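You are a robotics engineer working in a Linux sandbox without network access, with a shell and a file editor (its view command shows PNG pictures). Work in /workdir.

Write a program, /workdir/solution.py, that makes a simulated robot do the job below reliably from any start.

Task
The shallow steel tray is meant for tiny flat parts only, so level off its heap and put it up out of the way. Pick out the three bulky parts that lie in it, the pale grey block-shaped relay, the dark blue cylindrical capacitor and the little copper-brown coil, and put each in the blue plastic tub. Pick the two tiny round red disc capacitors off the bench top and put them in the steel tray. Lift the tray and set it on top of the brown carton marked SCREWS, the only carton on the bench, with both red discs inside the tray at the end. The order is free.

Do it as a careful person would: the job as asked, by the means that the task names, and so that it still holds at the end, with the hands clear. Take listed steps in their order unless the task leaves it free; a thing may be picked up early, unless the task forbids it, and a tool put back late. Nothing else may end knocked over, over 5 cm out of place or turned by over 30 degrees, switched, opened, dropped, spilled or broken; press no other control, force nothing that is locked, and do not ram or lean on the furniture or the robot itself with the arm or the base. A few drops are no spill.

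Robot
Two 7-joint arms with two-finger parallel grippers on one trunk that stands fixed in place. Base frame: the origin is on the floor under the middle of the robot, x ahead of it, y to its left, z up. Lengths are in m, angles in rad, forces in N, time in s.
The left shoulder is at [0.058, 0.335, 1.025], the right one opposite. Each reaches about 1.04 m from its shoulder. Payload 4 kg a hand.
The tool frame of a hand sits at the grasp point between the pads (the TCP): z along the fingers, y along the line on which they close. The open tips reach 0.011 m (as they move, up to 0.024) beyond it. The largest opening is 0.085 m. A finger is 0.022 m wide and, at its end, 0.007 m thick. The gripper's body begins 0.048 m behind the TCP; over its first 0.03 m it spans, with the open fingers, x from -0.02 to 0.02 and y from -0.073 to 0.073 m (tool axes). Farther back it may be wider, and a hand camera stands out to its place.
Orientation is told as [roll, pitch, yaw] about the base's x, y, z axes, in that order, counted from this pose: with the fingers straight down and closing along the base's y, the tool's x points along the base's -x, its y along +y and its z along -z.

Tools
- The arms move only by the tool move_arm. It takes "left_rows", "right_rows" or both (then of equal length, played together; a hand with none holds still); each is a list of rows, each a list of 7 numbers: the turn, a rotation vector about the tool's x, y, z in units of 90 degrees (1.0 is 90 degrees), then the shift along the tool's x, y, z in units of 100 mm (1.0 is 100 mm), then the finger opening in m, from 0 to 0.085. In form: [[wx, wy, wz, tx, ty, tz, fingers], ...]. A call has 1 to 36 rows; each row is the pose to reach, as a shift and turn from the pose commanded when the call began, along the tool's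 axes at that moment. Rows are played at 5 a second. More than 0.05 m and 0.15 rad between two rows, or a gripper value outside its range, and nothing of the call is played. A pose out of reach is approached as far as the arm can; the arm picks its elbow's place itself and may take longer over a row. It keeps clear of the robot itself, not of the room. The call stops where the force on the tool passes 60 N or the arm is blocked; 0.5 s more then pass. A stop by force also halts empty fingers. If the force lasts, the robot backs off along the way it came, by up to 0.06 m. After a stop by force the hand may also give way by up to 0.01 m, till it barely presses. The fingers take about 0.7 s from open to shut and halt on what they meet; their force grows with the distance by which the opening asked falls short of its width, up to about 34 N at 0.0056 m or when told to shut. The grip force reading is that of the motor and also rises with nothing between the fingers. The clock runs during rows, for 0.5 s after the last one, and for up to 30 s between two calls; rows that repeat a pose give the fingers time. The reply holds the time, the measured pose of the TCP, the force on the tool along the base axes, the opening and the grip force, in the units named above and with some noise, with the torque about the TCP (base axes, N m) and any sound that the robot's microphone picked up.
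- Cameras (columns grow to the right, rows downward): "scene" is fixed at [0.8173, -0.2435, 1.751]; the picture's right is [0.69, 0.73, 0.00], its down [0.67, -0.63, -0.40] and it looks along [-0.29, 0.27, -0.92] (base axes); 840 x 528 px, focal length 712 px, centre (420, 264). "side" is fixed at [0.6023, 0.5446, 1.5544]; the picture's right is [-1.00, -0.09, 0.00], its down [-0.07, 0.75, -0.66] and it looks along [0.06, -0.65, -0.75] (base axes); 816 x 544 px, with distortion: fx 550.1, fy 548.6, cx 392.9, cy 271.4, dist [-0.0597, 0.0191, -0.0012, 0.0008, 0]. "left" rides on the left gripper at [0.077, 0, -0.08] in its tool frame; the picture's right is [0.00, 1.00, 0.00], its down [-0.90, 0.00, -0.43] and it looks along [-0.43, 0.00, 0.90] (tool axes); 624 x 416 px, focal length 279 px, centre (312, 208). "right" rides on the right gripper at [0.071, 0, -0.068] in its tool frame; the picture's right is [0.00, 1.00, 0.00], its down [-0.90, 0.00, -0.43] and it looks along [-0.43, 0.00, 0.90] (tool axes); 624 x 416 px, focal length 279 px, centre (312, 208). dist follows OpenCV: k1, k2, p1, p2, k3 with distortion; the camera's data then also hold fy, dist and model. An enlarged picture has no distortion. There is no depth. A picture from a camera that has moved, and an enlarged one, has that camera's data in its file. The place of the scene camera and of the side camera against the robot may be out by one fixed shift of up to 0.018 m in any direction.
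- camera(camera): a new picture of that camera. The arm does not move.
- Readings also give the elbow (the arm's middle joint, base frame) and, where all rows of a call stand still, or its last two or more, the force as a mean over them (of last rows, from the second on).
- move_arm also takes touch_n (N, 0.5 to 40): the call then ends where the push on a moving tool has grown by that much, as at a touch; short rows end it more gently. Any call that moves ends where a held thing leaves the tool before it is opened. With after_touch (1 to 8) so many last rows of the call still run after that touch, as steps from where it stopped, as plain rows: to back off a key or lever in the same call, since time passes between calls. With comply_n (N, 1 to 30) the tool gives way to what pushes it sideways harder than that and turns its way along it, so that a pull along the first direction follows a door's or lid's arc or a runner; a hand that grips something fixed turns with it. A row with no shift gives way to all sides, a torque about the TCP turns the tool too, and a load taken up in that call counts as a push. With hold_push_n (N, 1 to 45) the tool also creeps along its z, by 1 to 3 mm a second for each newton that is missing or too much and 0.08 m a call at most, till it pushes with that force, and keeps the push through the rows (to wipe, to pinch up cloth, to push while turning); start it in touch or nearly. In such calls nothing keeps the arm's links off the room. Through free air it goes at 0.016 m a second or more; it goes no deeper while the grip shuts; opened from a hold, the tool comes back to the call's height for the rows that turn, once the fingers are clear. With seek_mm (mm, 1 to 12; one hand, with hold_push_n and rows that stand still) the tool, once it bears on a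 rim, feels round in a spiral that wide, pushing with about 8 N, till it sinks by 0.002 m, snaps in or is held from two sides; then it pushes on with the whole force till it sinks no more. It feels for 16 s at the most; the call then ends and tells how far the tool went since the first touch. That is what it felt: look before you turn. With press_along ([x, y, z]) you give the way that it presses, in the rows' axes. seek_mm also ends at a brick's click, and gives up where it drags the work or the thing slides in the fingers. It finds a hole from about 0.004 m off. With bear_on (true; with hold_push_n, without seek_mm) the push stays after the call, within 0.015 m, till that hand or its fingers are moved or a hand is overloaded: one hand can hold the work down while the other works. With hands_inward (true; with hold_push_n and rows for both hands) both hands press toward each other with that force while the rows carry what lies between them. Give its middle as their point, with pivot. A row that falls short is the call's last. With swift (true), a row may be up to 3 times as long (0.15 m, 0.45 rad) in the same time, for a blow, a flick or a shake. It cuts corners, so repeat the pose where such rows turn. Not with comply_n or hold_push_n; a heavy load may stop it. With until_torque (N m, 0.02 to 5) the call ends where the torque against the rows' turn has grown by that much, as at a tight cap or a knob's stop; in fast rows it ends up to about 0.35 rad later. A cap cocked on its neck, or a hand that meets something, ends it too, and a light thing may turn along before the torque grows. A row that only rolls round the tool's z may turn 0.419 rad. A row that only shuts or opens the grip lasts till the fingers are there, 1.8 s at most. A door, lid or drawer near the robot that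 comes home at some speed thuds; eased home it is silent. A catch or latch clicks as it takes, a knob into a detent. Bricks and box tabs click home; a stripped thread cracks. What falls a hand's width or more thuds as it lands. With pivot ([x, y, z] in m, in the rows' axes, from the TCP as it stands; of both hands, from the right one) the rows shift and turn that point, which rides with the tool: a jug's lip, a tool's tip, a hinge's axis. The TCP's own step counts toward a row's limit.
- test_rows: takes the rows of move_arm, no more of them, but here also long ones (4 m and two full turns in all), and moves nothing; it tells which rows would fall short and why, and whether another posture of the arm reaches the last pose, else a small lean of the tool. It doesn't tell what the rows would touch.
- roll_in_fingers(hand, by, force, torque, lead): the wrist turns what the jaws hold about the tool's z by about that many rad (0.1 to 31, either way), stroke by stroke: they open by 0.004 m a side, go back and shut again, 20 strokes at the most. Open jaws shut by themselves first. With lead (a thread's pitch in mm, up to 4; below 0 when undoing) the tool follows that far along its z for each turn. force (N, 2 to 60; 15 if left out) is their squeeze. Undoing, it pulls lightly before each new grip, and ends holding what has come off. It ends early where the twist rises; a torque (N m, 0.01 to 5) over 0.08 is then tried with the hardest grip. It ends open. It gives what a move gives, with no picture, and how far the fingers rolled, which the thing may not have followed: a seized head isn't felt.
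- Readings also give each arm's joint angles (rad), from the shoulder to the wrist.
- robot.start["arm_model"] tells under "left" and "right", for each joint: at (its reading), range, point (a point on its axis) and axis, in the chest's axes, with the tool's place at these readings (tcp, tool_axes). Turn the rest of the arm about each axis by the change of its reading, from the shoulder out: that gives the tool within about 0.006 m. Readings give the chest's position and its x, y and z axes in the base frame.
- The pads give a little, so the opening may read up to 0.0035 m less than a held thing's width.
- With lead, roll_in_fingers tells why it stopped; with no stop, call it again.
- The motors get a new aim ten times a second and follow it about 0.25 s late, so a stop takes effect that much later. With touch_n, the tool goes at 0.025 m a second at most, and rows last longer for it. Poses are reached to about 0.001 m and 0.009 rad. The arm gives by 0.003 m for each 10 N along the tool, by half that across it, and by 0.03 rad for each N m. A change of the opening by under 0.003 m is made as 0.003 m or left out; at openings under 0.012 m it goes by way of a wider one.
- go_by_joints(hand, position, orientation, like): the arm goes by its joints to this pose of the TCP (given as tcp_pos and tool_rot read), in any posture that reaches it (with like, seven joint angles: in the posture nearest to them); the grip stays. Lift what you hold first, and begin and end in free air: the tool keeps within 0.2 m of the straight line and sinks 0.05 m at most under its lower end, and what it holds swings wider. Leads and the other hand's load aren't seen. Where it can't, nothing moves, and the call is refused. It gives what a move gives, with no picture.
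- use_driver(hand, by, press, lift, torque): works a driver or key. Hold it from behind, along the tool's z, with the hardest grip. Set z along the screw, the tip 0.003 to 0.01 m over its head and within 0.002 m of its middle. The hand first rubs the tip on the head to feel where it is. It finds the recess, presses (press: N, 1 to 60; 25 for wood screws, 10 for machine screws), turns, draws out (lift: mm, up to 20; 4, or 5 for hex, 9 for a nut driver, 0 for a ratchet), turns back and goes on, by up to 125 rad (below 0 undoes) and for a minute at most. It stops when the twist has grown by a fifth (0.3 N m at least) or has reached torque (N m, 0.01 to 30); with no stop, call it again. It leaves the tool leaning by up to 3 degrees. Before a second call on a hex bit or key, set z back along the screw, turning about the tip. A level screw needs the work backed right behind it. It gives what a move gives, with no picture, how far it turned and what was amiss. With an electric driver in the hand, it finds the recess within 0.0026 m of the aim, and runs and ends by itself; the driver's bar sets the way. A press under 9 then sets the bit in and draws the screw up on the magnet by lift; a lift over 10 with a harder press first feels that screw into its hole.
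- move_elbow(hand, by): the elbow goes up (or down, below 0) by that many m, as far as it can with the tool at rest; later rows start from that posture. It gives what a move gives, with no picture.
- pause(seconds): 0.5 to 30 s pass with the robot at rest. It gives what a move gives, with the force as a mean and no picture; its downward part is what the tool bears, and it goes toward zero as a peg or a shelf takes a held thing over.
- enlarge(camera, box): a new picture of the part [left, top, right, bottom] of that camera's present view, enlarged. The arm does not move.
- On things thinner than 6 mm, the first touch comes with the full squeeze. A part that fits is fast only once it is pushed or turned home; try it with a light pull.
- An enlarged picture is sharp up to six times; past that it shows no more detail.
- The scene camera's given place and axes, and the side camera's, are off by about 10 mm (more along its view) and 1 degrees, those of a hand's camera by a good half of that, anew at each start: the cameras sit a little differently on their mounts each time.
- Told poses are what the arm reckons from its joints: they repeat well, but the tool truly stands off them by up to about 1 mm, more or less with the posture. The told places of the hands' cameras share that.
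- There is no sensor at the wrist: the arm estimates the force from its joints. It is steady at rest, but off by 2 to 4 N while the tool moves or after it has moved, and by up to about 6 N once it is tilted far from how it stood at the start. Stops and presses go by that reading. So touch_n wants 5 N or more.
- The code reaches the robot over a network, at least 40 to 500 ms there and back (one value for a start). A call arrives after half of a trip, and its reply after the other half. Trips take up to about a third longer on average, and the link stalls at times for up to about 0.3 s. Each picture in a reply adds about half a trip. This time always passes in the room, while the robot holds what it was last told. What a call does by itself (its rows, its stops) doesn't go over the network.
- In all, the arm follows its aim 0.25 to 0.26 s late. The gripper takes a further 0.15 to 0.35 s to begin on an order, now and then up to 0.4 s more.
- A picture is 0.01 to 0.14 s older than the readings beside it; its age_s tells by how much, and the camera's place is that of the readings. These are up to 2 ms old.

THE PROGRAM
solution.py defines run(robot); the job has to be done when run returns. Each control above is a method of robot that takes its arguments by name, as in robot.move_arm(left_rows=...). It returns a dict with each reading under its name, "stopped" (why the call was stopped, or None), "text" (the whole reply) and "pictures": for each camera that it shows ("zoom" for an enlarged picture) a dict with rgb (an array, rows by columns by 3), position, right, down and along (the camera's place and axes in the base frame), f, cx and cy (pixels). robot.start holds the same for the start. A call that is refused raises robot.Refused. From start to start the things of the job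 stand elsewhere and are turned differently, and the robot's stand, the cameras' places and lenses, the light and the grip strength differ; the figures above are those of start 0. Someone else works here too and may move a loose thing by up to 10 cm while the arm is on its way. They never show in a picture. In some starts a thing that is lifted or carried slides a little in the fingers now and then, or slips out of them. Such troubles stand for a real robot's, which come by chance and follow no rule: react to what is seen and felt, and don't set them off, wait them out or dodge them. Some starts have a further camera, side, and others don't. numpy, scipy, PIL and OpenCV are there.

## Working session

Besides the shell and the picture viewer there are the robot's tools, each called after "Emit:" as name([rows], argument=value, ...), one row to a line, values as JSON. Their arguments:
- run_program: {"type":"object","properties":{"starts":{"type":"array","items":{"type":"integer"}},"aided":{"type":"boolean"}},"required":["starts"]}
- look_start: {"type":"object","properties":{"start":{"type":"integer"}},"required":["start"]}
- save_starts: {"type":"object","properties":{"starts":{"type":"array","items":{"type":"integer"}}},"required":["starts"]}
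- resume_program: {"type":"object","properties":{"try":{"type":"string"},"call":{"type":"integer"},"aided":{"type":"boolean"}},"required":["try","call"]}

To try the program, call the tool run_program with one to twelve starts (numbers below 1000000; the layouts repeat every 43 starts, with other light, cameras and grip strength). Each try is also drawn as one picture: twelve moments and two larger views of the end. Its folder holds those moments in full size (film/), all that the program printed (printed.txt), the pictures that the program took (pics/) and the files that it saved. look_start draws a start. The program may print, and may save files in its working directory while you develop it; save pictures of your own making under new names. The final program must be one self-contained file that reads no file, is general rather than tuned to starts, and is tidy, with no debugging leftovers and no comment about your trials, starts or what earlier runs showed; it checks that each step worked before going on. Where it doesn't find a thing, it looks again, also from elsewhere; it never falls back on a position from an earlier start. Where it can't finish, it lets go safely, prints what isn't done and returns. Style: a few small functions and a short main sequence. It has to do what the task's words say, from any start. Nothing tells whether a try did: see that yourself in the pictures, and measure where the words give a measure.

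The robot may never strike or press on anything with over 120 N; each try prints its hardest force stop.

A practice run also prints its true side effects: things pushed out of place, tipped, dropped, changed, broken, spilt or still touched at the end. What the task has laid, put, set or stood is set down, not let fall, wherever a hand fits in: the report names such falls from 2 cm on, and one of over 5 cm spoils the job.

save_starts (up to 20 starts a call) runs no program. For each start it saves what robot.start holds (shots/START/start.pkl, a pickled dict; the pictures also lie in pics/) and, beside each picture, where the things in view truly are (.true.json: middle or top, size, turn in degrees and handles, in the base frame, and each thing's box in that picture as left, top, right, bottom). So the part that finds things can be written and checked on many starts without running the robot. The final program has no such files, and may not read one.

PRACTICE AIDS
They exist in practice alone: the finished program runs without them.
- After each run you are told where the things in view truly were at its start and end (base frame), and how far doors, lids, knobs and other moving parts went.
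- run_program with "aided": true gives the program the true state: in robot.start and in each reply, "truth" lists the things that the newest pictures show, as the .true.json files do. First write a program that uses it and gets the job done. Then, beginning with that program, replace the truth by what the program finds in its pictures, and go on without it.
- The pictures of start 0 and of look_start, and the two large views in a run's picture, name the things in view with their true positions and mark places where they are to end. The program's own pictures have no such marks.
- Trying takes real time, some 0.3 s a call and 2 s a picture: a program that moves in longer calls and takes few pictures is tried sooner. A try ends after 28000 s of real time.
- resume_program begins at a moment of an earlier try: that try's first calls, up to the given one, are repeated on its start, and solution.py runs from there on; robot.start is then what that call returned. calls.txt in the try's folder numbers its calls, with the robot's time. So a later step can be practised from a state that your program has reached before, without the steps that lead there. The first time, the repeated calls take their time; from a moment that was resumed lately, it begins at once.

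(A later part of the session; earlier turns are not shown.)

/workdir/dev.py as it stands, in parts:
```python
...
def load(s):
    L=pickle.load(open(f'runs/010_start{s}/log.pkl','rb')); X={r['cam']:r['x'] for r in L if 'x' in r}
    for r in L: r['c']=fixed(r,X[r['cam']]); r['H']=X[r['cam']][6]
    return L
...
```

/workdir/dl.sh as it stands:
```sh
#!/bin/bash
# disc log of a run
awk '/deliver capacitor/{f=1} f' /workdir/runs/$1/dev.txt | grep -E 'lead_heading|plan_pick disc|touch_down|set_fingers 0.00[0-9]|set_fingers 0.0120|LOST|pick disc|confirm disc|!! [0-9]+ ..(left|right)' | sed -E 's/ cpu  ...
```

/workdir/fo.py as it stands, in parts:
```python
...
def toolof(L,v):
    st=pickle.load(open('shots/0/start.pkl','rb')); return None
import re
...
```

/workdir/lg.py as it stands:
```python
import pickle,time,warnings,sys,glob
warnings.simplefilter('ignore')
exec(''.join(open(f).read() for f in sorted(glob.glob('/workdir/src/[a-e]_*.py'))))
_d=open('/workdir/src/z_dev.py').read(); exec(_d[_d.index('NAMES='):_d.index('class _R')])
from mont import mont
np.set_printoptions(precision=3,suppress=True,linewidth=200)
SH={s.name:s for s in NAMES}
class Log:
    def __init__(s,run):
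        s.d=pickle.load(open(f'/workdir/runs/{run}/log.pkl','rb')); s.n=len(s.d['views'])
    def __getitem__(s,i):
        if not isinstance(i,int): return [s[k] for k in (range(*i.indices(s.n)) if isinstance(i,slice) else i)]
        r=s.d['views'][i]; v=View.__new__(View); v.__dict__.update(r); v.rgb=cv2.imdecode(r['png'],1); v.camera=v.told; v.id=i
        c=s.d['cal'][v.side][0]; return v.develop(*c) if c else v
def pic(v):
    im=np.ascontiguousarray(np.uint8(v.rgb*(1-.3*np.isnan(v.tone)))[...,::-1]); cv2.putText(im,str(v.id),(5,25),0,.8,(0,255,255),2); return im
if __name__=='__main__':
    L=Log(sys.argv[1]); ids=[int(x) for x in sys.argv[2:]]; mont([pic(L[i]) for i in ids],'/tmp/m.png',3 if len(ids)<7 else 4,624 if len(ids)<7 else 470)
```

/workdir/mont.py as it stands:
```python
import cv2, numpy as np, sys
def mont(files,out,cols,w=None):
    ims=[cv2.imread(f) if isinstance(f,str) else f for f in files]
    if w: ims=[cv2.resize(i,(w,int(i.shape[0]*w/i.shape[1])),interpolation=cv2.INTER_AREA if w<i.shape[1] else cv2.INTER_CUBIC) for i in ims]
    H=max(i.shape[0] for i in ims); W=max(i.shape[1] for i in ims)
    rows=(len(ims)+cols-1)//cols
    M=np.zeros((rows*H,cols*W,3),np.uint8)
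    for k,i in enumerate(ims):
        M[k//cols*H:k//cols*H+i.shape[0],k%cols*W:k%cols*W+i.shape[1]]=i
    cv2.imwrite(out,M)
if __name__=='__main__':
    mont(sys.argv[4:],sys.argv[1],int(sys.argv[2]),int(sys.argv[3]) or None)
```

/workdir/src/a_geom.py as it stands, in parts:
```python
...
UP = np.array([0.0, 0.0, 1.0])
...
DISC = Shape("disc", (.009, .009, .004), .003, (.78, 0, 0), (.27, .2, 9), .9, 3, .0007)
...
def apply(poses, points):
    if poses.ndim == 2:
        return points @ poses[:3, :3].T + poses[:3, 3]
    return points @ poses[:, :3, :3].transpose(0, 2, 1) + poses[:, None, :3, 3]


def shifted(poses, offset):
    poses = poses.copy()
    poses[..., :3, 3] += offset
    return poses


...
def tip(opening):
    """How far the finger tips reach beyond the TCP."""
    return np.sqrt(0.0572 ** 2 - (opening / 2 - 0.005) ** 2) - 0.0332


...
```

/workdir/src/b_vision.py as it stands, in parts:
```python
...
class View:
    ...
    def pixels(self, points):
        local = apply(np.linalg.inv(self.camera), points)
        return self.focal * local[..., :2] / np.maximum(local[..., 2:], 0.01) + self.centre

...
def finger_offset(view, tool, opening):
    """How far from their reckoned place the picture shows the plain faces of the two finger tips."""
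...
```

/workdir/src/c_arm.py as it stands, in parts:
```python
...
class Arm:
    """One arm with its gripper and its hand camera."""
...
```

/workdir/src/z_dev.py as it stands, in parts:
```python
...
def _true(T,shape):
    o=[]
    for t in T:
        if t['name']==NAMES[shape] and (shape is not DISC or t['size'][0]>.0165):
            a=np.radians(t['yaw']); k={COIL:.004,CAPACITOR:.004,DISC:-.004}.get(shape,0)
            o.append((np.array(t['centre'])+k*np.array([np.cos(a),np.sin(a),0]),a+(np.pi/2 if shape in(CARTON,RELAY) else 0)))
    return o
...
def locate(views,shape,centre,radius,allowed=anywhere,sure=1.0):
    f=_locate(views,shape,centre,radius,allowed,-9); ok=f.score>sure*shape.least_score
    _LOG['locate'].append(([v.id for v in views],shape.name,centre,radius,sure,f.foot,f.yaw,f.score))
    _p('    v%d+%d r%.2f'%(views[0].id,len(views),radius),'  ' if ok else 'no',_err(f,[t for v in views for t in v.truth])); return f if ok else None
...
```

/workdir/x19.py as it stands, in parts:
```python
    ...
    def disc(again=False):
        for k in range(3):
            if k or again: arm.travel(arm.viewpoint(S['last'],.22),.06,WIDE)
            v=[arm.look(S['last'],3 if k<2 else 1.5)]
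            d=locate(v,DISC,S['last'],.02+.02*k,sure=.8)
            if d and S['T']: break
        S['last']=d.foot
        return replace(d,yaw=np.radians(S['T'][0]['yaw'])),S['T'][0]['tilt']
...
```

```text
truly, at the end (base frame, m): relay middle [0.647, -0.138, 0.775], turned -104.0 degrees; blue parts tub middle [0.622, -0.142, 0.78], turned 176.0 degrees; capacitor middle [0.611, -0.144, 0.771], turned -135.0 degrees; choke coil middle [0.589, -0.139, 0.77], turned -163.0 degrees; disc capacitor middle [0.68, -0.288, 0.856], turned -8.0 degrees; parts tray middle [0.644, -0.29, 0.86], turned -172.0 degrees; disc capacitor middle [0.653, -0.289, 0.856], turned -9.0 degrees; spares box middle [0.641, -0.289, 0.805], turned -82.0 degrees; black plug adapter middle [0.514, 0.401, 0.812], turned -120.0 degrees; orange iron plug middle [0.54, 0.434, 0.808], turned -120.0 degrees; near socket switch middle [0.567, 0.419, 0.798], turned to -10.0 degrees (shut -10.0, open 10.0); middle socket switch middle [0.546, 0.383, 0.798], turned to -10.0 degrees (shut -10.0, open 10.0); far socket switch middle [0.523, 0.345, 0.798], turned to -10.0 degrees (shut -10.0, open 10.0); extension board middle [0.529, 0.392, 0.778], turned -120.0 degrees; soldering iron middle [0.571, 0.349, 0.773], turned -123.0 degrees; silver capacitor middle [0.629, 0.388, 0.767], turned -150.0 degrees
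truly, parts that move: far socket switch turns from -10 (shut) to 10 (open) degrees: -10 at the start, -10 to -10 on the way, -10 at the end; middle socket switch turns from -10 (shut) to 10 (open) degrees: -10 at the start, -10 to -10 on the way, -10 at the end; near socket switch turns from -10 (shut) to 10 (open) degrees: -10 at the start, -10 to -10 on the way, -10 at the end; sprung battery contact slides from 0 (shut) to 4 (open) mm: -0 at the start, -0 to -0 on the way, -0 at the end; black test button slides from 0 (shut) to 1 (open) mm: -0 at the start, -0 to -0 on the way, -0 at the end; tester switch turns from -10 (shut) to 10 (open) degrees: -10 at the start, -10 to -10 on the way, -10 at the end; mains switch turns from -10 (shut) to 10 (open) degrees: 10 at the start, 10 to 10 on the way, 10 at the end; red slider slides from 0 (shut) to 12 (open) mm: -0 at the start, -0 to -0 on the way, -0 at the end
All done.

start 358: the program ran to its end; ended at 397 s after 251 calls; force stops 0; side effects: none; picture: runs/027_start358/film.png
truly, at the start (base frame, m): relay middle [0.72, -0.01, 0.775], turned 180.0 degrees; blue parts tub middle [0.6, -0.125, 0.78], turned 180.0 degrees; capacitor middle [0.642, -0.006, 0.771], turned -90.0 degrees; choke coil middle [0.684, -0.012, 0.77], turned 180.0 degrees; disc capacitor middle [0.797, 0.245, 0.762], turned -109.0 degrees; parts tray middle [0.68, -0.01, 0.77], turned 175.0 degrees; disc capacitor middle [0.699, 0.292, 0.762], turned -129.0 degrees; spares box middle [0.589, -0.274, 0.805], turned 80.0 degrees; far socket switch middle [0.523, 0.345, 0.798], turned to -10.0 degrees (shut -10.0, open 10.0); black plug adapter middle [0.514, 0.401, 0.812], turned -120.0 degrees; iron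 rest middle [0.565, 0.12, 0.782], turned -92.0 degrees; middle socket switch middle [0.546, 0.383, 0.798], turned to -10.0 degrees (shut -10.0, open 10.0); heat sink middle [0.574, 0.284, 0.775], turned -130.0 degrees; orange iron plug middle [0.54, 0.434, 0.808], turned -120.0 degrees; extension board middle [0.529, 0.392, 0.778], turned -120.0 degrees; near socket switch middle [0.567, 0.419, 0.798], turned to -10.0 degrees (shut -10.0, open 10.0)
truly, at the end (base frame, m): relay middle [0.623, -0.118, 0.775], turned -110.0 degrees; blue parts tub middle [0.6, -0.125, 0.78], turned 180.0 degrees; capacitor middle [0.587, -0.129, 0.771], turned -115.0 degrees; choke coil middle [0.564, -0.131, 0.77], turned 176.0 degrees; disc capacitor middle [0.564, -0.278, 0.856], turned -12.0 degrees; parts tray middle [0.591, -0.274, 0.86], turned -169.0 degrees; disc capacitor middle [0.593, -0.273, 0.856], turned -16.0 degrees; spares box middle [0.589, -0.274, 0.805], turned 80.0 degrees; black plug adapter middle [0.514, 0.401, 0.812], turned -120.0 degrees; orange iron plug middle [0.54, 0.434, 0.808], turned -120.0 degrees; near socket switch middle [0.567, 0.419, 0.798], turned to -10.0 degrees (shut -10.0, open 10.0); middle socket switch middle [0.546, 0.383, 0.798], turned to -10.0 degrees (shut -10.0, open 10.0); far socket switch middle [0.523, 0.345, 0.798], turned to -10.0 degrees (shut -10.0, open 10.0); extension board middle [0.529, 0.392, 0.778], turned -120.0 degrees; soldering iron middle [0.571, 0.349, 0.773], turned -123.0 degrees; silver capacitor middle [0.629, 0.388, 0.767], turned -150.0 degrees
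truly, parts that move: far socket switch turns from -10 (shut) to 10 (open) degrees: -10 at the start, -10 to -10 on the way, -10 at the end; middle socket switch turns from -10 (shut) to 10 (open) degrees: -10 at the start, -10 to -10 on the way, -10 at the end; near socket switch turns from -10 (shut) to 10 (open) degrees: -10 at the start, -10 to -10 on the way, -10 at the end; sprung battery contact slides from 0 (shut) to 4 (open) mm: -0 at the start, -0 to -0 on the way, -0 at the end; black test button slides from 0 (shut) to 1 (open) mm: -0 at the start, -0 to -0 on the way, -0 at the end; tester switch turns from -10 (shut) to 10 (open) degrees: -10 at the start, -10 to -10 on the way, -10 at the end; mains switch turns from -10 (shut) to 10 (open) degrees: 10 at the start, 10 to 10 on the way, 10 at the end; red slider slides from 0 (shut) to 12 (open) mm: -0 at the start, -0 to -0 on the way, -0 at the end
All done.

start 361: the program ran to its end; ended at 756 s after 455 calls; force stops 0; side effects: none; picture: runs/027_start361/film.png
truly, at the start (base frame, m): relay middle [0.72, 0.04, 0.775], turned 180.0 degrees; blue parts tub middle [0.6, -0.075, 0.78], turned 180.0 degrees; capacitor middle [0.642, 0.044, 0.771], turned -90.0 degrees; choke coil middle [0.684, 0.038, 0.77], turned 180.0 degrees; disc capacitor middle [0.682, 0.266, 0.762], turned -15.0 degrees; parts tray middle [0.68, 0.04, 0.77], turned 175.0 degrees; disc capacitor middle [0.736, 0.407, 0.762], turned -77.0 degrees; spares box middle [0.717, -0.209, 0.805], turned 84.0 degrees; far socket switch middle [0.523, 0.395, 0.798], turned to -10.0 degrees (shut -10.0, open 10.0); black plug adapter middle [0.514, 0.451, 0.812], turned -120.0 degrees; heat sink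 middle [0.574, 0.334, 0.775], turned -130.0 degrees; iron rest middle [0.565, 0.17, 0.782], turned -92.0 degrees; middle socket switch middle [0.546, 0.433, 0.798], turned to -10.0 degrees (shut -10.0, open 10.0); orange iron plug middle [0.54, 0.484, 0.808], turned -120.0 degrees; extension board middle [0.529, 0.442, 0.778], turned -120.0 degrees; screw middle [0.623, 0.365, 0.762], turned 130.0 degrees
truly, at the end (base frame, m): relay middle [0.58, -0.067, 0.775], turned -90.0 degrees; blue parts tub middle [0.602, -0.074, 0.78], turned 180.0 degrees; capacitor middle [0.624, -0.065, 0.771], turned -110.0 degrees; choke coil middle [0.644, -0.077, 0.77], turned 161.0 degrees; disc capacitor middle [0.685, 0.118, 0.762], turned -173.0 degrees; parts tray middle [0.719, -0.21, 0.86], turned -164.0 degrees; disc capacitor middle [0.753, -0.204, 0.856], turned 12.0 degrees; spares box middle [0.717, -0.209, 0.805], turned 84.0 degrees; black plug adapter middle [0.514, 0.451, 0.812], turned -120.0 degrees; orange iron plug middle [0.54, 0.484, 0.808], turned -120.0 degrees; middle socket switch middle [0.546, 0.433, 0.798], turned to -10.0 degrees (shut -10.0, open 10.0); far socket switch middle [0.523, 0.395, 0.798], turned to -10.0 degrees (shut -10.0, open 10.0); near socket switch middle [0.567, 0.469, 0.798], turned to -10.0 degrees (shut -10.0, open 10.0); extension board middle [0.529, 0.442, 0.778], turned -120.0 degrees; soldering iron middle [0.571, 0.399, 0.773], turned -123.0 degrees; silver capacitor middle [0.629, 0.438, 0.767], turned -150.0 degrees
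truly, parts that move: far socket switch turns from -10 (shut) to 10 (open) degrees: -10 at the start, -10 to -10 on the way, -10 at the end; middle socket switch turns from -10 (shut) to 10 (open) degrees: -10 at the start, -10 to -10 on the way, -10 at the end; near socket switch turns from -10 (shut) to 10 (open) degrees: -10 at the start, -10 to -10 on the way, -10 at the end; sprung battery contact slides from 0 (shut) to 4 (open) mm: -0 at the start, -0 to -0 on the way, -0 at the end; mains switch turns from -10 (shut) to 10 (open) degrees: 10 at the start, 10 to 10 on the way, 10 at the end; tester switch turns from -10 (shut) to 10 (open) degrees: -10 at the start, -10 to -10 on the way, -10 at the end; black test button slides from 0 (shut) to 1 (open) mm: -0 at the start, -0 to -0 on the way, -0 at the end; red slider slides from 0 (shut) to 12 (open) mm: -0 at the start, -0 to -0 on the way, -0 at the end
Not done: both discs in the tray

start 362: the program ran to its end; ended at 606 s after 403 calls; force stops 0; side effects: none; picture: runs/027_start362/film.png
truly, at the start (base frame, m): relay middle [0.72, -0.01, 0.775], turned 180.0 degrees; blue parts tub middle [0.562, -0.171, 0.78], turned 116.0 degrees; capacitor middle [0.642, -0.006, 0.771], turned -90.0 degrees; choke coil middle [0.684, -0.012, 0.77], turned 180.0 degrees; disc capacitor middle [0.783, 0.373, 0.762], turned -31.0 degrees; parts tray middle [0.68, -0.01, 0.77], turned 175.0 degrees; disc capacitor middle [0.774, 0.442, 0.762], turned 38.0 degrees; spares box middle [0.795, -0.217, 0.805], turned -105.0 degrees; far socket switch middle [0.523, 0.345, 0.798], turned to -10.0 degrees (shut -10.0, open 10.0); black plug adapter middle [0.514, 0.401, 0.812], turned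 -120.0 degrees; heat sink middle [0.574, 0.284, 0.775], turned -130.0 degrees; middle socket switch middle [0.546, 0.383, 0.798], turned to -10.0 degrees (shut -10.0, open 10.0); iron rest middle [0.565, 0.12, 0.782], turned -92.0 degrees; orange iron plug middle [0.54, 0.434, 0.808], turned -120.0 degrees; extension board middle [0.529, 0.392, 0.778], turned -120.0 degrees; near socket switch middle [0.567, 0.419, 0.798], turned to -10.0 degrees (shut -10.0, open 10.0)
truly, at the end (base frame, m): relay middle [0.575, -0.196, 0.775], turned -162.0 degrees; blue parts tub middle [0.562, -0.171, 0.78], turned 116.0 degrees; capacitor middle [0.558, -0.167, 0.771], turned 116.0 degrees; choke coil middle [0.546, -0.132, 0.77], turned -74.0 degrees; disc capacitor middle [0.806, -0.218, 0.856], turned -16.0 degrees; parts tray middle [0.799, -0.217, 0.86], turned -176.0 degrees; disc capacitor middle [0.843, 0.447, 0.649], turned -75.0 degrees; spares box middle [0.795, -0.217, 0.805], turned -105.0 degrees; black plug adapter middle [0.514, 0.401, 0.812], turned -120.0 degrees; orange iron plug middle [0.54, 0.434, 0.808], turned -120.0 degrees; near socket switch middle [0.567, 0.419, 0.798], turned to -10.0 degrees (shut -10.0, open 10.0); middle socket switch middle [0.546, 0.383, 0.798], turned to -10.0 degrees (shut -10.0, open 10.0); far socket switch middle [0.523, 0.345, 0.798], turned to -10.0 degrees (shut -10.0, open 10.0); extension board middle [0.529, 0.392, 0.778], turned -120.0 degrees; soldering iron middle [0.571, 0.349, 0.773], turned -123.0 degrees; silver capacitor middle [0.629, 0.388, 0.767], turned -150.0 degrees
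truly, parts that move: far socket switch turns from -10 (shut) to 10 (open) degrees: -10 at the start, -10 to -10 on the way, -10 at the end; middle socket switch turns from -10 (shut) to 10 (open) degrees: -10 at the start, -10 to -10 on the way, -10 at the end; near socket switch turns from -10 (shut) to 10 (open) degrees: -10 at the start, -10 to -10 on the way, -10 at the end; sprung battery contact slides from 0 (shut) to 4 (open) mm: -0 at the start, -0 to -0 on the way, -0 at the end; black test button slides from 0 (shut) to 1 (open) mm: -0 at the start, -0 to -0 on the way, -0 at the end; tester switch turns from -10 (shut) to 10 (open) degrees: -10 at the start, -10 to -10 on the way, -10 at the end; mains switch turns from -10 (shut) to 10 (open) degrees: 10 at the start, 10 to 10 on the way, 10 at the end; red slider slides from 0 (shut) to 12 (open) mm: -0 at the start, -0 to -0 on the way, -0 at the end
Not done: both discs in the tray

start 363: the program ran to its end; ended at 479 s after 244 calls; force stops 0; side effects: none; picture: runs/027_start363/film.png
truly, at the start (base frame, m): relay middle [0.72, -0.01, 0.775], turned 180.0 degrees; blue parts tub middle [0.788, -0.19, 0.78], turned -121.0 degrees; capacitor middle [0.642, -0.006, 0.771], turned -90.0 degrees; choke coil middle [0.684, -0.012, 0.77], turned 180.0 degrees; disc capacitor middle [0.766, 0.128, 0.762], turned 104.0 degrees; parts tray middle [0.68, -0.01, 0.77], turned 175.0 degrees; disc capacitor middle [0.705, 0.304, 0.762], turned -136.0 degrees; spares box middle [0.627, -0.195, 0.805], turned 2.0 degrees; far socket switch middle [0.523, 0.345, 0.798], turned to -10.0 degrees (shut -10.0, open 10.0); black plug adapter middle [0.514, 0.401, 0.812], turned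 -120.0 degrees; iron rest middle [0.565, 0.12, 0.782], turned -92.0 degrees; heat sink middle [0.574, 0.284, 0.775], turned -130.0 degrees; middle socket switch middle [0.546, 0.383, 0.798], turned to -10.0 degrees (shut -10.0, open 10.0); extension board middle [0.529, 0.392, 0.778], turned -120.0 degrees; orange iron plug middle [0.54, 0.434, 0.808], turned -120.0 degrees; near socket switch middle [0.567, 0.419, 0.798], turned to -10.0 degrees (shut -10.0, open 10.0)
truly, at the end (base frame, m): relay middle [0.806, -0.161, 0.775], turned 155.0 degrees; blue parts tub middle [0.788, -0.189, 0.78], turned -121.0 degrees; capacitor middle [0.786, -0.187, 0.771], turned -112.0 degrees; choke coil middle [0.774, -0.221, 0.77], turned 99.0 degrees; disc capacitor middle [0.657, -0.189, 0.856], turned 172.0 degrees; parts tray middle [0.63, -0.195, 0.86], turned -168.0 degrees; disc capacitor middle [0.627, -0.194, 0.856], turned 162.0 degrees; spares box middle [0.627, -0.195, 0.805], turned 2.0 degrees; black plug adapter middle [0.514, 0.401, 0.812], turned -120.0 degrees; orange iron plug middle [0.54, 0.434, 0.808], turned -120.0 degrees; near socket switch middle [0.567, 0.419, 0.798], turned to -10.0 degrees (shut -10.0, open 10.0); middle socket switch middle [0.546, 0.383, 0.798], turned to -10.0 degrees (shut -10.0, open 10.0); far socket switch middle [0.523, 0.345, 0.798], turned to -10.0 degrees (shut -10.0, open 10.0); extension board middle [0.529, 0.392, 0.778], turned -120.0 degrees; soldering iron middle [0.571, 0.349, 0.773], turned -123.0 degrees; silver capacitor middle [0.629, 0.388, 0.767], turned -150.0 degrees
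truly, parts that move: far socket switch turns from -10 (shut) to 10 (open) degrees: -10 at the start, -10 to -10 on the way, -10 at the end; middle socket switch turns from -10 (shut) to 10 (open) degrees: -10 at the start, -10 to -10 on the way, -10 at the end; near socket switch turns from -10 (shut) to 10 (open) degrees: -10 at the start, -10 to -10 on the way, -10 at the end; sprung battery contact slides from 0 (shut) to 4 (open) mm: -0 at the start, -0 to -0 on the way, -0 at the end; black test button slides from 0 (shut) to 1 (open) mm: -0 at the start, -0 to -0 on the way, -0 at the end; tester switch turns from -10 (shut) to 10 (open) degrees: -10 at the start, -10 to -10 on the way, -10 at the end; mains switch turns from -10 (shut) to 10 (open) degrees: 10 at the start, 10 to 10 on the way, 10 at the end; red slider slides from 0 (shut) to 12 (open) mm: -0 at the start, -0 to -0 on the way, -0 at the end
All done.

start 365: the program ran to its end; ended at 458 s after 276 calls; force stops 0; side effects: none; picture: runs/027_start365/film.png
truly, at the start (base frame, m): relay middle [0.72, 0.04, 0.775], turned 180.0 degrees; blue parts tub middle [0.568, -0.09, 0.78], turned 18.0 degrees; capacitor middle [0.642, 0.044, 0.771], turned -90.0 degrees; choke coil middle [0.684, 0.038, 0.77], turned 180.0 degrees; disc capacitor middle [0.783, 0.451, 0.762], turned -158.0 degrees; parts tray middle [0.68, 0.04, 0.77], turned 175.0 degrees; disc capacitor middle [0.767, 0.183, 0.762], turned -154.0 degrees; spares box middle [0.789, -0.223, 0.805], turned -95.0 degrees; iron rest middle [0.565, 0.17, 0.782], turned -92.0 degrees; far socket switch middle [0.523, 0.395, 0.798], turned to -10.0 degrees (shut -10.0, open 10.0); heat sink middle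 [0.574, 0.334, 0.775], turned -130.0 degrees; black plug adapter middle [0.514, 0.451, 0.812], turned -120.0 degrees; middle socket switch middle [0.546, 0.433, 0.798], turned to -10.0 degrees (shut -10.0, open 10.0); AV line tester middle [0.68, 0.2, 0.777], turned -176.0 degrees; tester switch middle [0.715, 0.212, 0.795], turned to -10.0 degrees (shut -10.0, open 10.0); extension board middle [0.529, 0.442, 0.778], turned -120.0 degrees
truly, at the end (base frame, m): relay middle [0.593, -0.081, 0.775], turned -81.0 degrees; blue parts tub middle [0.57, -0.09, 0.78], turned 18.0 degrees; capacitor middle [0.562, -0.093, 0.771], turned -162.0 degrees; choke coil middle [0.531, -0.098, 0.77], turned -166.0 degrees; disc capacitor middle [0.773, -0.222, 0.856], turned 165.0 degrees; parts tray middle [0.791, -0.222, 0.86], turned -175.0 degrees; disc capacitor middle [0.804, -0.203, 0.856], turned 104.0 degrees; spares box middle [0.789, -0.223, 0.805], turned -95.0 degrees; black plug adapter middle [0.514, 0.451, 0.812], turned -120.0 degrees; orange iron plug middle [0.54, 0.484, 0.808], turned -120.0 degrees; middle socket switch middle [0.546, 0.433, 0.798], turned to -10.0 degrees (shut -10.0, open 10.0); far socket switch middle [0.523, 0.395, 0.798], turned to -10.0 degrees (shut -10.0, open 10.0); near socket switch middle [0.567, 0.469, 0.798], turned to -10.0 degrees (shut -10.0, open 10.0); extension board middle [0.529, 0.442, 0.778], turned -120.0 degrees; soldering iron middle [0.571, 0.399, 0.773], turned -123.0 degrees; silver capacitor middle [0.629, 0.438, 0.767], turned -150.0 degrees
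truly, parts that move: far socket switch turns from -10 (shut) to 10 (open) degrees: -10 at the start, -10 to -10 on the way, -10 at the end; middle socket switch turns from -10 (shut) to 10 (open) degrees: -10 at the start, -10 to -10 on the way, -10 at the end; tester switch turns from -10 (shut) to 10 (open) degrees: -10 at the start, -10 to -10 on the way, -10 at the end; near socket switch turns from -10 (shut) to 10 (open) degrees: -10 at the start, -10 to -10 on the way, -10 at the end; sprung battery contact slides from 0 (shut) to 4 (open) mm: -0 at the start, -0 to -0 on the way, -0 at the end; mains switch turns from -10 (shut) to 10 (open) degrees: 10 at the start, 10 to 10 on the way, 10 at the end; black test button slides from 0 (shut) to 1 (open) mm: -0 at the start, -0 to -0 on the way, -0 at the end; red slider slides from 0 (shut) to 12 (open) mm: -0 at the start, -0 to -0 on the way, -0 at the end
All done.

start 366: the program ran to its end; ended at 392 s after 239 calls; force stops 0; side effects: none; picture: runs/027_start366/film.png
truly, at the start (base frame, m): relay middle [0.72, -0.06, 0.775], turned 180.0 degrees; blue parts tub middle [0.582, -0.289, 0.78], turned -12.0 degrees; capacitor middle [0.642, -0.056, 0.771], turned -90.0 degrees; choke coil middle [0.684, -0.062, 0.77], turned 180.0 degrees; disc capacitor middle [0.728, 0.261, 0.762], turned 61.0 degrees; parts tray middle [0.68, -0.06, 0.77], turned 175.0 degrees; disc capacitor middle [0.775, 0.192, 0.762], turned -51.0 degrees; spares box middle [0.836, -0.324, 0.805], turned -54.0 degrees; far socket switch middle [0.523, 0.295, 0.798], turned to -10.0 degrees (shut -10.0, open 10.0); black plug adapter middle [0.514, 0.351, 0.812], turned -120.0 degrees; middle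 socket switch middle [0.545, 0.333, 0.798], turned to -10.0 degrees (shut -10.0, open 10.0); heat sink middle [0.574, 0.234, 0.775], turned -130.0 degrees; orange iron plug middle [0.54, 0.384, 0.808], turned -120.0 degrees; iron rest middle [0.565, 0.07, 0.782], turned -92.0 degrees; extension board middle [0.529, 0.342, 0.778], turned -120.0 degrees; near socket switch middle [0.567, 0.369, 0.798], turned to -10.0 degrees (shut -10.0, open 10.0)
truly, at the end (base frame, m): relay middle [0.608, -0.288, 0.775], turned -122.0 degrees; blue parts tub middle [0.583, -0.289, 0.78], turned -12.0 degrees; capacitor middle [0.57, -0.29, 0.771], turned -130.0 degrees; choke coil middle [0.55, -0.281, 0.77], turned 178.0 degrees; disc capacitor middle [0.81, -0.325, 0.856], turned -22.0 degrees; parts tray middle [0.838, -0.324, 0.86], turned 176.0 degrees; disc capacitor middle [0.842, -0.325, 0.856], turned -30.0 degrees; spares box middle [0.836, -0.324, 0.805], turned -54.0 degrees; orange iron plug middle [0.54, 0.384, 0.808], turned -120.0 degrees; black plug adapter middle [0.514, 0.351, 0.812], turned -120.0 degrees; near socket switch middle [0.567, 0.369, 0.798], turned to -10.0 degrees (shut -10.0, open 10.0); middle socket switch middle [0.545, 0.333, 0.798], turned to -10.0 degrees (shut -10.0, open 10.0); extension board middle [0.529, 0.342, 0.778], turned -120.0 degrees; far socket switch middle [0.523, 0.295, 0.798], turned to -10.0 degrees (shut -10.0, open 10.0); soldering iron middle [0.571, 0.299, 0.773], turned -123.0 degrees; insulated spade terminal middle [0.629, 0.361, 0.763], turned -110.0 degrees
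truly, parts that move: far socket switch turns from -10 (shut) to 10 (open) degrees: -10 at the start, -10 to -10 on the way, -10 at the end; middle socket switch turns from -10 (shut) to 10 (open) degrees: -10 at the start, -10 to -10 on the way, -10 at the end; near socket switch turns from -10 (shut) to 10 (open) degrees: -10 at the start, -10 to -10 on the way, -10 at the end; sprung battery contact slides from 0 (shut) to 4 (open) mm: -0 at the start, -0 to -0 on the way, -0 at the end; black test button slides from 0 (shut) to 1 (open) mm: -0 at the start, -0 to -0 on the way, -0 at the end; tester switch turns from -10 (shut) to 10 (open) degrees: -10 at the start, -10 to -10 on the way, -10 at the end; mains switch turns from -10 (shut) to 10 (open) degrees: 10 at the start, 10 to 10 on the way, 10 at the end; red slider slides from 0 (shut) to 12 (open) mm: -0 at the start, -0 to -0 on the way, -0 at the end
All done.

start 360: the program ran to its end; ended at 540 s after 282 calls; force stops 0; side effects: none; picture: runs/027_start360/film.png
truly, at the start (base frame, m): relay middle [0.72, -0.01, 0.775], turned -180.0 degrees; blue parts tub middle [0.6, -0.125, 0.78], turned -180.0 degrees; capacitor middle [0.642, -0.006, 0.771], turned -90.0 degrees; choke coil middle [0.684, -0.012, 0.77], turned -180.0 degrees; disc capacitor middle [0.816, 0.335, 0.762], turned -90.0 degrees; parts tray middle [0.68, -0.01, 0.77], turned 175.0 degrees; disc capacitor middle [0.798, 0.405, 0.762], turned 100.0 degrees; spares box middle [0.6, -0.286, 0.805], turned 174.0 degrees; iron rest middle [0.565, 0.12, 0.782], turned -92.0 degrees; far socket switch middle [0.523, 0.345, 0.798], turned to -10.0 degrees (shut -10.0, open 10.0); heat sink middle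 [0.574, 0.284, 0.775], turned -130.0 degrees; black plug adapter middle [0.514, 0.401, 0.812], turned -120.0 degrees; middle socket switch middle [0.545, 0.383, 0.798], turned to -10.0 degrees (shut -10.0, open 10.0); AV line tester middle [0.68, 0.15, 0.777], turned -176.0 degrees; tester switch middle [0.715, 0.162, 0.795], turned to -10.0 degrees (shut -10.0, open 10.0); extension board middle [0.528, 0.393, 0.778], turned -120.0 degrees
truly, at the end (base frame, m): relay middle [0.624, -0.117, 0.775], turned -110.0 degrees; blue parts tub middle [0.6, -0.125, 0.78], turned 180.0 degrees; capacitor middle [0.587, -0.13, 0.771], turned -118.0 degrees; choke coil middle [0.568, -0.115, 0.77], turned -100.0 degrees; disc capacitor middle [0.591, -0.289, 0.856], turned -15.0 degrees; parts tray middle [0.603, -0.286, 0.86], turned -177.0 degrees; disc capacitor middle [0.618, -0.267, 0.856], turned 89.0 degrees; spares box middle [0.6, -0.286, 0.805], turned 174.0 degrees; black plug adapter middle [0.514, 0.401, 0.812], turned -120.0 degrees; orange iron plug middle [0.54, 0.434, 0.808], turned -120.0 degrees; near socket switch middle [0.566, 0.419, 0.798], turned to -10.0 degrees (shut -10.0, open 10.0); middle socket switch middle [0.545, 0.383, 0.798], turned to -10.0 degrees (shut -10.0, open 10.0); far socket switch middle [0.523, 0.345, 0.798], turned to -10.0 degrees (shut -10.0, open 10.0); extension board middle [0.528, 0.393, 0.778], turned -120.0 degrees; soldering iron middle [0.571, 0.35, 0.773], turned -123.0 degrees; silver capacitor middle [0.629, 0.389, 0.767], turned -150.0 degrees
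truly, parts that move: far socket switch turns from -10 (shut) to 10 (open) degrees: -10 at the start, -10 to -10 on the way, -10 at the end; middle socket switch turns from -10 (shut) to 10 (open) degrees: -10 at the start, -10 to -10 on the way, -10 at the end; tester switch turns from -10 (shut) to 10 (open) degrees: -10 at the start, -10 to -10 on the way, -10 at the end; near socket switch turns from -10 (shut) to 10 (open) degrees: -10 at the start, -10 to -10 on the way, -10 at the end; sprung battery contact slides from 0 (shut) to 4 (open) mm: -0 at the start, -0 to -0 on the way, -0 at the end; black test button slides from 0 (shut) to 1 (open) mm: -0 at the start, -0 to -0 on the way, -0 at the end; mains switch turns from -10 (shut) to 10 (open) degrees: 10 at the start, 10 to 10 on the way, 10 at the end; red slider slides from 0 (shut) to 12 (open) mm: -0 at the start, -0 to -0 on the way, -0 at the end
All done.

start 349: the program ran to its end; ended at 660 s after 350 calls; force stops 0; side effects: none; picture: runs/027_start349/film.png
truly, at the start (base frame, m): relay middle [0.72, -0.01, 0.775], turned 180.0 degrees; blue parts tub middle [0.575, -0.207, 0.78], turned 18.0 degrees; capacitor middle [0.642, -0.006, 0.771], turned -90.0 degrees; choke coil middle [0.684, -0.012, 0.77], turned 180.0 degrees; disc capacitor middle [0.75, 0.089, 0.762], turned 45.0 degrees; parts tray middle [0.68, -0.01, 0.77], turned 175.0 degrees; disc capacitor middle [0.801, 0.384, 0.762], turned -93.0 degrees; spares box middle [0.821, -0.225, 0.805], turned 128.0 degrees; far socket switch middle [0.523, 0.345, 0.798], turned to -10.0 degrees (shut -10.0, open 10.0); black plug adapter middle [0.514, 0.401, 0.812], turned -120.0 degrees; iron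 rest middle [0.565, 0.12, 0.782], turned -92.0 degrees; middle socket switch middle [0.546, 0.383, 0.798], turned to -10.0 degrees (shut -10.0, open 10.0); heat sink middle [0.574, 0.284, 0.775], turned -130.0 degrees; orange iron plug middle [0.54, 0.434, 0.808], turned -120.0 degrees; extension board middle [0.529, 0.392, 0.778], turned -120.0 degrees; near socket switch middle [0.567, 0.419, 0.798], turned to -10.0 degrees (shut -10.0, open 10.0)
truly, at the end (base frame, m): relay middle [0.6, -0.208, 0.775], turned 120.0 degrees; blue parts tub middle [0.576, -0.209, 0.78], turned 19.0 degrees; capacitor middle [0.564, -0.212, 0.771], turned 140.0 degrees; choke coil middle [0.546, -0.218, 0.77], turned -162.0 degrees; disc capacitor middle [0.793, -0.257, 0.856], turned -170.0 degrees; parts tray middle [0.824, -0.225, 0.86], turned -172.0 degrees; disc capacitor middle [0.821, -0.226, 0.856], turned 174.0 degrees; spares box middle [0.821, -0.225, 0.805], turned 128.0 degrees; black plug adapter middle [0.514, 0.401, 0.812], turned -120.0 degrees; orange iron plug middle [0.54, 0.434, 0.808], turned -120.0 degrees; near socket switch middle [0.567, 0.419, 0.798], turned to -10.0 degrees (shut -10.0, open 10.0); middle socket switch middle [0.546, 0.383, 0.798], turned to -10.0 degrees (shut -10.0, open 10.0); far socket switch middle [0.523, 0.345, 0.798], turned to -10.0 degrees (shut -10.0, open 10.0); extension board middle [0.529, 0.392, 0.778], turned -120.0 degrees; soldering iron middle [0.571, 0.349, 0.773], turned -123.0 degrees; silver capacitor middle [0.629, 0.388, 0.767], turned -150.0 degrees
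truly, parts that move: far socket switch turns from -10 (shut) to 10 (open) degrees: -10 at the start, -10 to -10 on the way, -10 at the end; middle socket switch turns from -10 (shut) to 10 (open) degrees: -10 at the start, -10 to -10 on the way, -10 at the end; near socket switch turns from -10 (shut) to 10 (open) degrees: -10 at the start, -10 to -10 on the way, -10 at the end; sprung battery contact slides from 0 (shut) to 4 (open) mm: -0 at the start, -0 to -0 on the way, -0 at the end; black test button slides from 0 (shut) to 1 (open) mm: -0 at the start, -0 to -0 on the way, -0 at the end; tester switch turns from -10 (shut) to 10 (open) degrees: -10 at the start, -10 to -10 on the way, -10 at the end; mains switch turns from -10 (shut) to 10 (open) degrees: 10 at the start, 10 to 10 on the way, 10 at the end; red slider slides from 0 (shut) to 12 (open) mm: -0 at the start, -0 to -0 on the way, -0 at the end
All done.
```

```bash
cd /workdir; for s in 351 352 353 357 358 361 362 363 365 366 360 349; do echo -n "== $s"; ./dl.sh 027_start$s | sed -E 's/err\([^)]*\) //; s/\([0-9. ]+\) h/h/; s/^([0-9]+) [0-9.]+ /\1 /' | cut -c1-140; done
```

```text
== 351
140 @(0.809 0.338 264) | 1.23 h74 l42 w.090+.065 s.03 | [-1.5 -1.2] | T -0.5 F0.4 | .055 -> .067 f19 | LOST .032 | FAILED 
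159 @(0.802 0.317 356) | 0.62 h-9 l42 w.090+.065 s.01 | [-1.2 -0.2] | T 0.2 F-2.2 | .055 -> .092 f12 | HELD .092 | T 1.9 F-0.4 
189 @(0.813 0.239 194) | 0.10 h14 l30 w.090+.065 s.03 | [-1.2 -0.5] | T 0.1 F-0.2 | .055 -> .000 f10 | FAILED 
207 @(0.814 0.239 192) | 0.74 h2 l30 w.090+.065 s.03 | [-1.2 -0.3] | T 0.1 F2.8 | .055 -> .084 f9 | LOST .048 | FAILED 
226 @(0.801 0.228 78) | 0.57 h63 l30 w.090+.110 s.03 | [-1.2 -1. ] | T -0.6 F0.1 | .055 -> .053 f0 | FAILED 
244 @(0.813 0.262 78) | 0.58 h63 l30 w.090+.110 s.03 | [-1.  -0.5] | T -0.6 F0.5 | .055 -> .084 f21 | LOST .004 | FAILED 
263 @(0.819 0.261 70) | 0.32 h-120 l-30 w.090+.065 s.03 | MOVED | FAILED 
275 @(0.819 0.261 70) | 0.86 h60 l30 w.090+.065 s.03 | [-1.2 -0.8] | T -0.5 F0.3 | .055 -> .040 f0 | FAILED 
293 @(0.813 0.260 52) | 0.63 h-133 l-30 w.090+.065 s.03 | MOVED | FAILED 
305 @(0.813 0.260 54) | 0.80 h44 l30 w.090+.065 s.03 | [-1.2 -0.8] | T -0.2 F1.2 | .055 -> .057 f0 | FAILED 
323 @(0.812 0.262 44) | 0.89 h39 l12 w.090+.065 s.08 | [-1.  -0.2] | T -0.3 F0.7 | .055 -> .080 f6 | LOST .057 | FAILED 
342 @(0.812 0.261 38) | 0.90 h28 l30 w.090+.065 s.03 | [-1.  -0.5] | T -0.2 F0.8 | .055 -> .071 f6 | LOST .048 | FAILED 
361 @(0.811 0.260 24) | 0.86 h14 l30 w.090+.065 s.03 | [-1.  -0.5] | T -. F2.1 | .055 -> .067 f0 | FAILED 
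379 @(0.809 0.258 30) | 0.90 h-60 l17 w.165+.075 s.04 | [-1.  -0.2] | T -0.2 F3.2 | .120 -> .164 f15 | HELD .164 | T 0.2 F0.5 | T 0.9 F1.4 |
== 352
146 @(0.677 .44 214) | 0.36 h-146 l13 w.090+.065 s.08 | [-0.8 -0.3] | T 1.7 F0.3 | .055 -> .074 f6 | HELD .074 | T -1.8 F2.8 
213 @(0.783 0.331 96) | 0.13 h-79 l30 w.090+.065 s.03 | [-0.8 -0.2] | T 1.6 F1.5 | .055 -> .047 f0 | FAILED 
231 @(0.808 0.350 104) | 2.86 h-56 l42 w.090+.110 s.07 | [-1.  -0.2] | T 1.3 F2.3 | .055 -> .086 f9 | HELD .086 | T 0.4 F3.6 | T -0.4 F1.6 |
== 353
141 @(0.800 0.330 174) | 0.10 h-6 l30 w.090+.065 s.03 | [-0.8  0.2] | T 0.2 F0.3 | .055 -> .076 f7 | HELD .073 | T -2.0 F3.5 
177 @(0.722 .39 210) | 0.10 h30 l30 w.090+.065 s.03 | [-0.5  0. ] | T 0.8 F1.0 | .055 -> .032 f0 | FAILED 
195 @(0.724 .39 208) | 0.20 h-152 l-30 w.090+.065 s.03 | [-3.5 -0.5] | T 0.6 F1.6 | .055 -> .076 f30 | HELD .076 | T -0.4 F0.6 | T -0.9 F3.8
== 357
140 @(0.794 0.297 64) | 1.48 h44 l35 w.090+.110 s.01 | [-0.8 -0.2] | T 0.8 F-0.3 | .055 -> .096 f10 | HELD .092 | T -1.5 F3.9 
170 @(0.678 0.256 284) | 0.10 h104 l30 w.090+.065 s.03 | [-0.8  0. ] | T 0.6 F0.4 | .055 -> .012 f3 | FAILED 
188 @(0.679 0.256 286) | 0.20 h-74 l-30 w.090+.065 s.03 | [-0.8  0. ] | T 0.8 F-0.3 | .055 -> .067 f3 | LOST .053 | FAILED 
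207 @(0.678 0.257 288) | 0.40 h-77 l35 w.090+.065 s.01 | [-0.5  0.5] | T 0.8 F1.5 | .055 -> .092 f16 | HELD .092 | T -0.1 F0.1 | T -0.7 F3.0
== 358
140 @(0.700 0.295 236) | 0.29 h-119 l30 w.090+.065 s.07 | [ 0. -1.] | T -0.5 F0.7 | .055 -> .075 f6 | HELD .075 | T 1.3 F-0.4 
171 @(0.797 0.249 254) | 0.17 h69 l32 w.090+.065 s.03 | [ 0.8 -0.8] | T -0.3 F1.4 | .055 -> .060 f0 | FAILED 
189 @(0.795 0.251 268) | 0.22 h-82 l30 w.090+.065 s.03 | [ 0.8 -0.2] | T -0.5 F3.7 | .055 -> .072 f4 | HELD .072 | T -0.4 F1.5 | T 0.7 F1.4 
== 361
169 @(0.735 0.412 284) | 1.29 h19 l27 w.165+.075 s.04 | [ 0.  -0.2] | T -0.4 F2.6 | .120 -> .163 f13 | LOST .1 | FAILED 
188 @(0.735 0.408 288) | 0.74 h-62 l32 w.090+.065 s.07 | [ 0.2 -0.2] | T 0.1 F2.6 | .055 -> .078 f4 | HELD .070 | T -0.5 F1.0 
218 @(0.678 0.267 346) | 0.42 h-14 l30 w.090+.065 s.03 | [ 0.  -0.2] | T -0.1 F0.6 | .055 -> .067 f21 | HELD .067 | LOST .059 
242 @(0.689 .96 194) | 6.81 h99 l15 w.165+.075 s.04 | [ 0.2 -0.3] | T 19.6 F0.9 | FAILED 
258 @(0.689 .96 192) | 4.72 h2 l30 w.090+.065 s.03 | [ 0.  -0.5] | T -0.1 F2.1 | .055 -> .063 f1 | FAILED 
276 @(0.689 0.100 178) | 5.31 h-7 l40 w.090+.065 s.03 | [ 0.2 -0.5] | T -0.3 F3.5 | .055 -> .052 f1 | FAILED 
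294 @(0.689 0.103 180) | 5.50 h5 l17 w.090+.065 s.01 | [ 1.5 -0.5] | T 9.5 F0.5 | FAILED 
310 @(0.689 0.104 182) | 6.35 h-3 l45 w.090+.065 s.03 | [-1.5 -0.3] | T -0.4 F3.7 | .055 -> .059 f1 | FAILED 
328 @(0.689 0.109 182) | 5.52 h-3 l-10 w.090+.065 s.08 | [ 3.2 -0.8] | T 16.0 F2.4 | FAILED 
344 @(0.689 0.109 186) | 5.73 h11 l7 w.090+.065 s.01 | [ 2.2 -1. ] | T 15.7 F1.6 | FAILED 
360 @(0.689 0.110 190) | 6.24 h10 l45 w.090+.065 s.03 | [-1.5 -2. ] | T -0.5 F2.5 | .055 -> .063 f3 | LOST .052 | FAILED 
379 @(0.688 0.115 186) | 6.61 h1 l30 w.090+.065 s.01 | [ 0.5 -0.5] | T -0.3 F2.2 | .055 -> .048 f0 | FAILED 
397 @(0.688 0.119 186) | 6.07 h11 l-12 w.090+.065 s.08 | [3.8 0.5] | T 15.9 F2.2 | FAILED 
413 @(0.688 0.119 186) | 6.22 h11 l7 w.090+.065 s.01 | [ 2.  -0.3] | T 15.8 F1.9 | FAILED | T -0.4 F3.3 | .000 -> .030 f20 | T 0.1 F2.6 
== 362
142 @(0.779 0.374 330) | 0.19 h-30 l30 w.090+.065 s.01 | [ 0.  -0.2] | T -1.3 F0.5 | .055 -> .093 f13 | HELD .093 | T -0.5 F2.6 
172 @(0.770 0.439 38) | 4.47 h48 l45 w.090+.065 s.01 | [-0.5  0.2] | T -1.1 F5.7 | .055 -> .084 f8 | LOST .051 | FAILED | T 0.1 F1.5 | .000 
== 363
152 @(0.709 0.305 228) | 0.21 h53 l30 w.090+.065 s.01 | [-0.8  0.5] | T 1.1 F. | .055 -> .092 f10 | HELD .092 | T -0.7 F1.1 
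182 @(0.768 0.123 104) | 0.22 h-86 l30 w.090+.065 s.03 | [0.  1.8] | T 1.4 F-0.1 | .055 -> .080 f6 | HELD .068 | T 0.8 F0.8 | T -0.4 F. | .0
== 365
159 @(0.770 0.184 208) | 0.13 h23 l30 w.090+.065 s.03 | [-0.5  0. ] | T 0.7 F1.1 | .055 -> .072 f3 | FAILED 
177 @(0.772 0.182 204) | 0.75 h34 l30 w.090+.065 s.03 | [-0.2  0. ] | T 0.3 F1.7 | .055 -> .084 f12 | HELD .084 | T -0.8 F-0.5 
214 @(0.787 0.452 204) | 0.10 h24 l30 w.090+.065 s.03 | [-0.5 -0.2] | T 0.8 F1.6 | .055 -> .084 f8 | HELD .067 | T 0.6 F0.9 | T -1.1 F3.3 | 
== 366
140 @(0.772 0.194 312) | 0.35 h-58 l32 w.090+.065 s.01 | [0.5 0. ] | T 0.7 F-0.6 | .055 -> .092 f28 | HELD .092 | T -0.2 F1.1 
176 @(0.726 0.257 60) | 0.17 h60 l32 w.090+.065 s.03 | [ 0.2 -0.2] | T 0.7 F0.6 | .055 -> .083 f11 | HELD .083 | T -0.1 F1.0 | T 1.1 F0.2 | 
== 360
152 @(0.800 0.400 100) | 0.90 h10 l17 w.165+.075 s.04 | [0.  0.2] | T 0.9 F3.3 | .120 -> .164 f17 | LOST .108 | FAILED 
171 @(0.798 0.400 96) | 1.31 h-69 l40 w.090+.110 s.07 | [-0.5  0.8] | T 0.1 F2.2 | .055 -> .085 f10 | HELD .081 | T -0.4 F3.2 
201 @(0.817 0.338 272) | 1.39 h7 l28 w.165+.075 s.04 | [-0.5  0.2] | T 1.0 F2.7 | .120 -> .137 f6 | LOST .116 | FAILED 
220 @(0.815 0.336 280) | 0.66 h-70 l32 w.090+.065 s.05 | [-0.8  0.5] | T 0.3 F3.5 | .055 -> .072 f33 | HELD .072 | T 0.8 F3.7 | T -0.3 F-0.2
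== 349
165 @(0.746 .87 42) | 0.10 h42 l30 w.090+.065 s.03 | [0.2 0.5] | T 0.2 F2.7 | .055 -> .059 f3 | LOST .053 | FAILED 
184 @(0.744 .85 32) | 0.23 h-143 l-30 w.090+.065 s.03 | [-2.  -2.3] | T -0.1 F0.7 | .055 -> .091 f32 | HELD .091 | LOST .003 
209 @(0.800 0.388 270) | 0.78 h75 l30 w.090+.110 s.05 | [0.5 0.5] | T -0.1 F2.5 | .055 -> .056 f0 | FAILED 
287 @(0.814 0.426 266) | 8.09 h76 l35 w.090+.065 s.07 | [ 0.  -0.2] | T 0.2 F1.2 | .055 -> .080 f7 | HELD .080 | T -0.4 F2.8 | T -0.6 F0.8 |
```

```bash
cd /workdir && cat > fo2.py <<'E'
from lg import *
import os,re
st=pickle.load(open('shots/0/start.pkl','rb'))
class R: start=st
M=Arm(R,'left').mount; ims=[]
for run in sorted(glob.glob('runs/027_*')):
    L=Log(run[5:]); txt=open(run+'/dev.txt').read(); s=''
    for ids,name,c,rad,sure,foot,yaw,score in L.d['locate']:
        if name!='disc' or len(ids)!=1: continue
        v=L[ids[0]]; T=v.head@np.linalg.inv(M); pre=txt[:txt.index(' v%d+1 r0.02'%v.id)]; m=re.findall(r'plan_pick disc.* l(-?\d+) r.* w([\d.]+)\+([\d.]+)',pre)[-1]
        lean=int(m[0]); w=float(m[1])+float(m[2]); o=finger_offset(v,T,w)
        tr=min((t[0] for t in _true(v.truth,DISC)),key=lambda p:np.linalg.norm(p[:2]-foot[:2]))
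        h=T[:3,0]*(1,1,0); h/=np.linalg.norm(h); B=np.array([h,np.cross(UP,h)])
        e=[B@(locate([v],replace(DISC,outline=z),np.r_[foot[:2],.76],.01,sure=0).foot-tr)*1000 for z in(.003,.002)]
        if lean<=0 or len(s)<130: s+=' | l%d o(%.1f %.1f) e3(%.1f %.1f) e2(%.1f)'%(lean,*(o@T[:3,:3])[:2]*1000,*e[0],e[1][0])
        if lean<-20: 
            im=pic(v); v.camera=shifted(v.camera,-o)
            for q in apply(T,np.array([[.011,sg*(w/2+y),tip(w)-.003] for sg in(-1,1) for y in(.0018,.0067)])): cv2.drawMarker(im,tuple(int(x) for x in v.pixels(q)),(0,255,0),cv2.MARKER_CROSS,14,1)
            ims.append(im)
    print(run[14:],'%.1f'%(L.d['cal']['left'][1]*1000-760),s)
mont(ims[:6],'/tmp/m.png',3,560)
E
python fo2.py
```

```text
Traceback (most recent call last):
  File "/workdir/fo2.py", line 12, in <module>
    tr=min((t[0] for t in _true(v.truth,DISC)),key=lambda p:np.linalg.norm(p[:2]-foot[:2]))
                          ^^^^^
NameError: name '_true' is not defined. Did you mean: 'True'?
```

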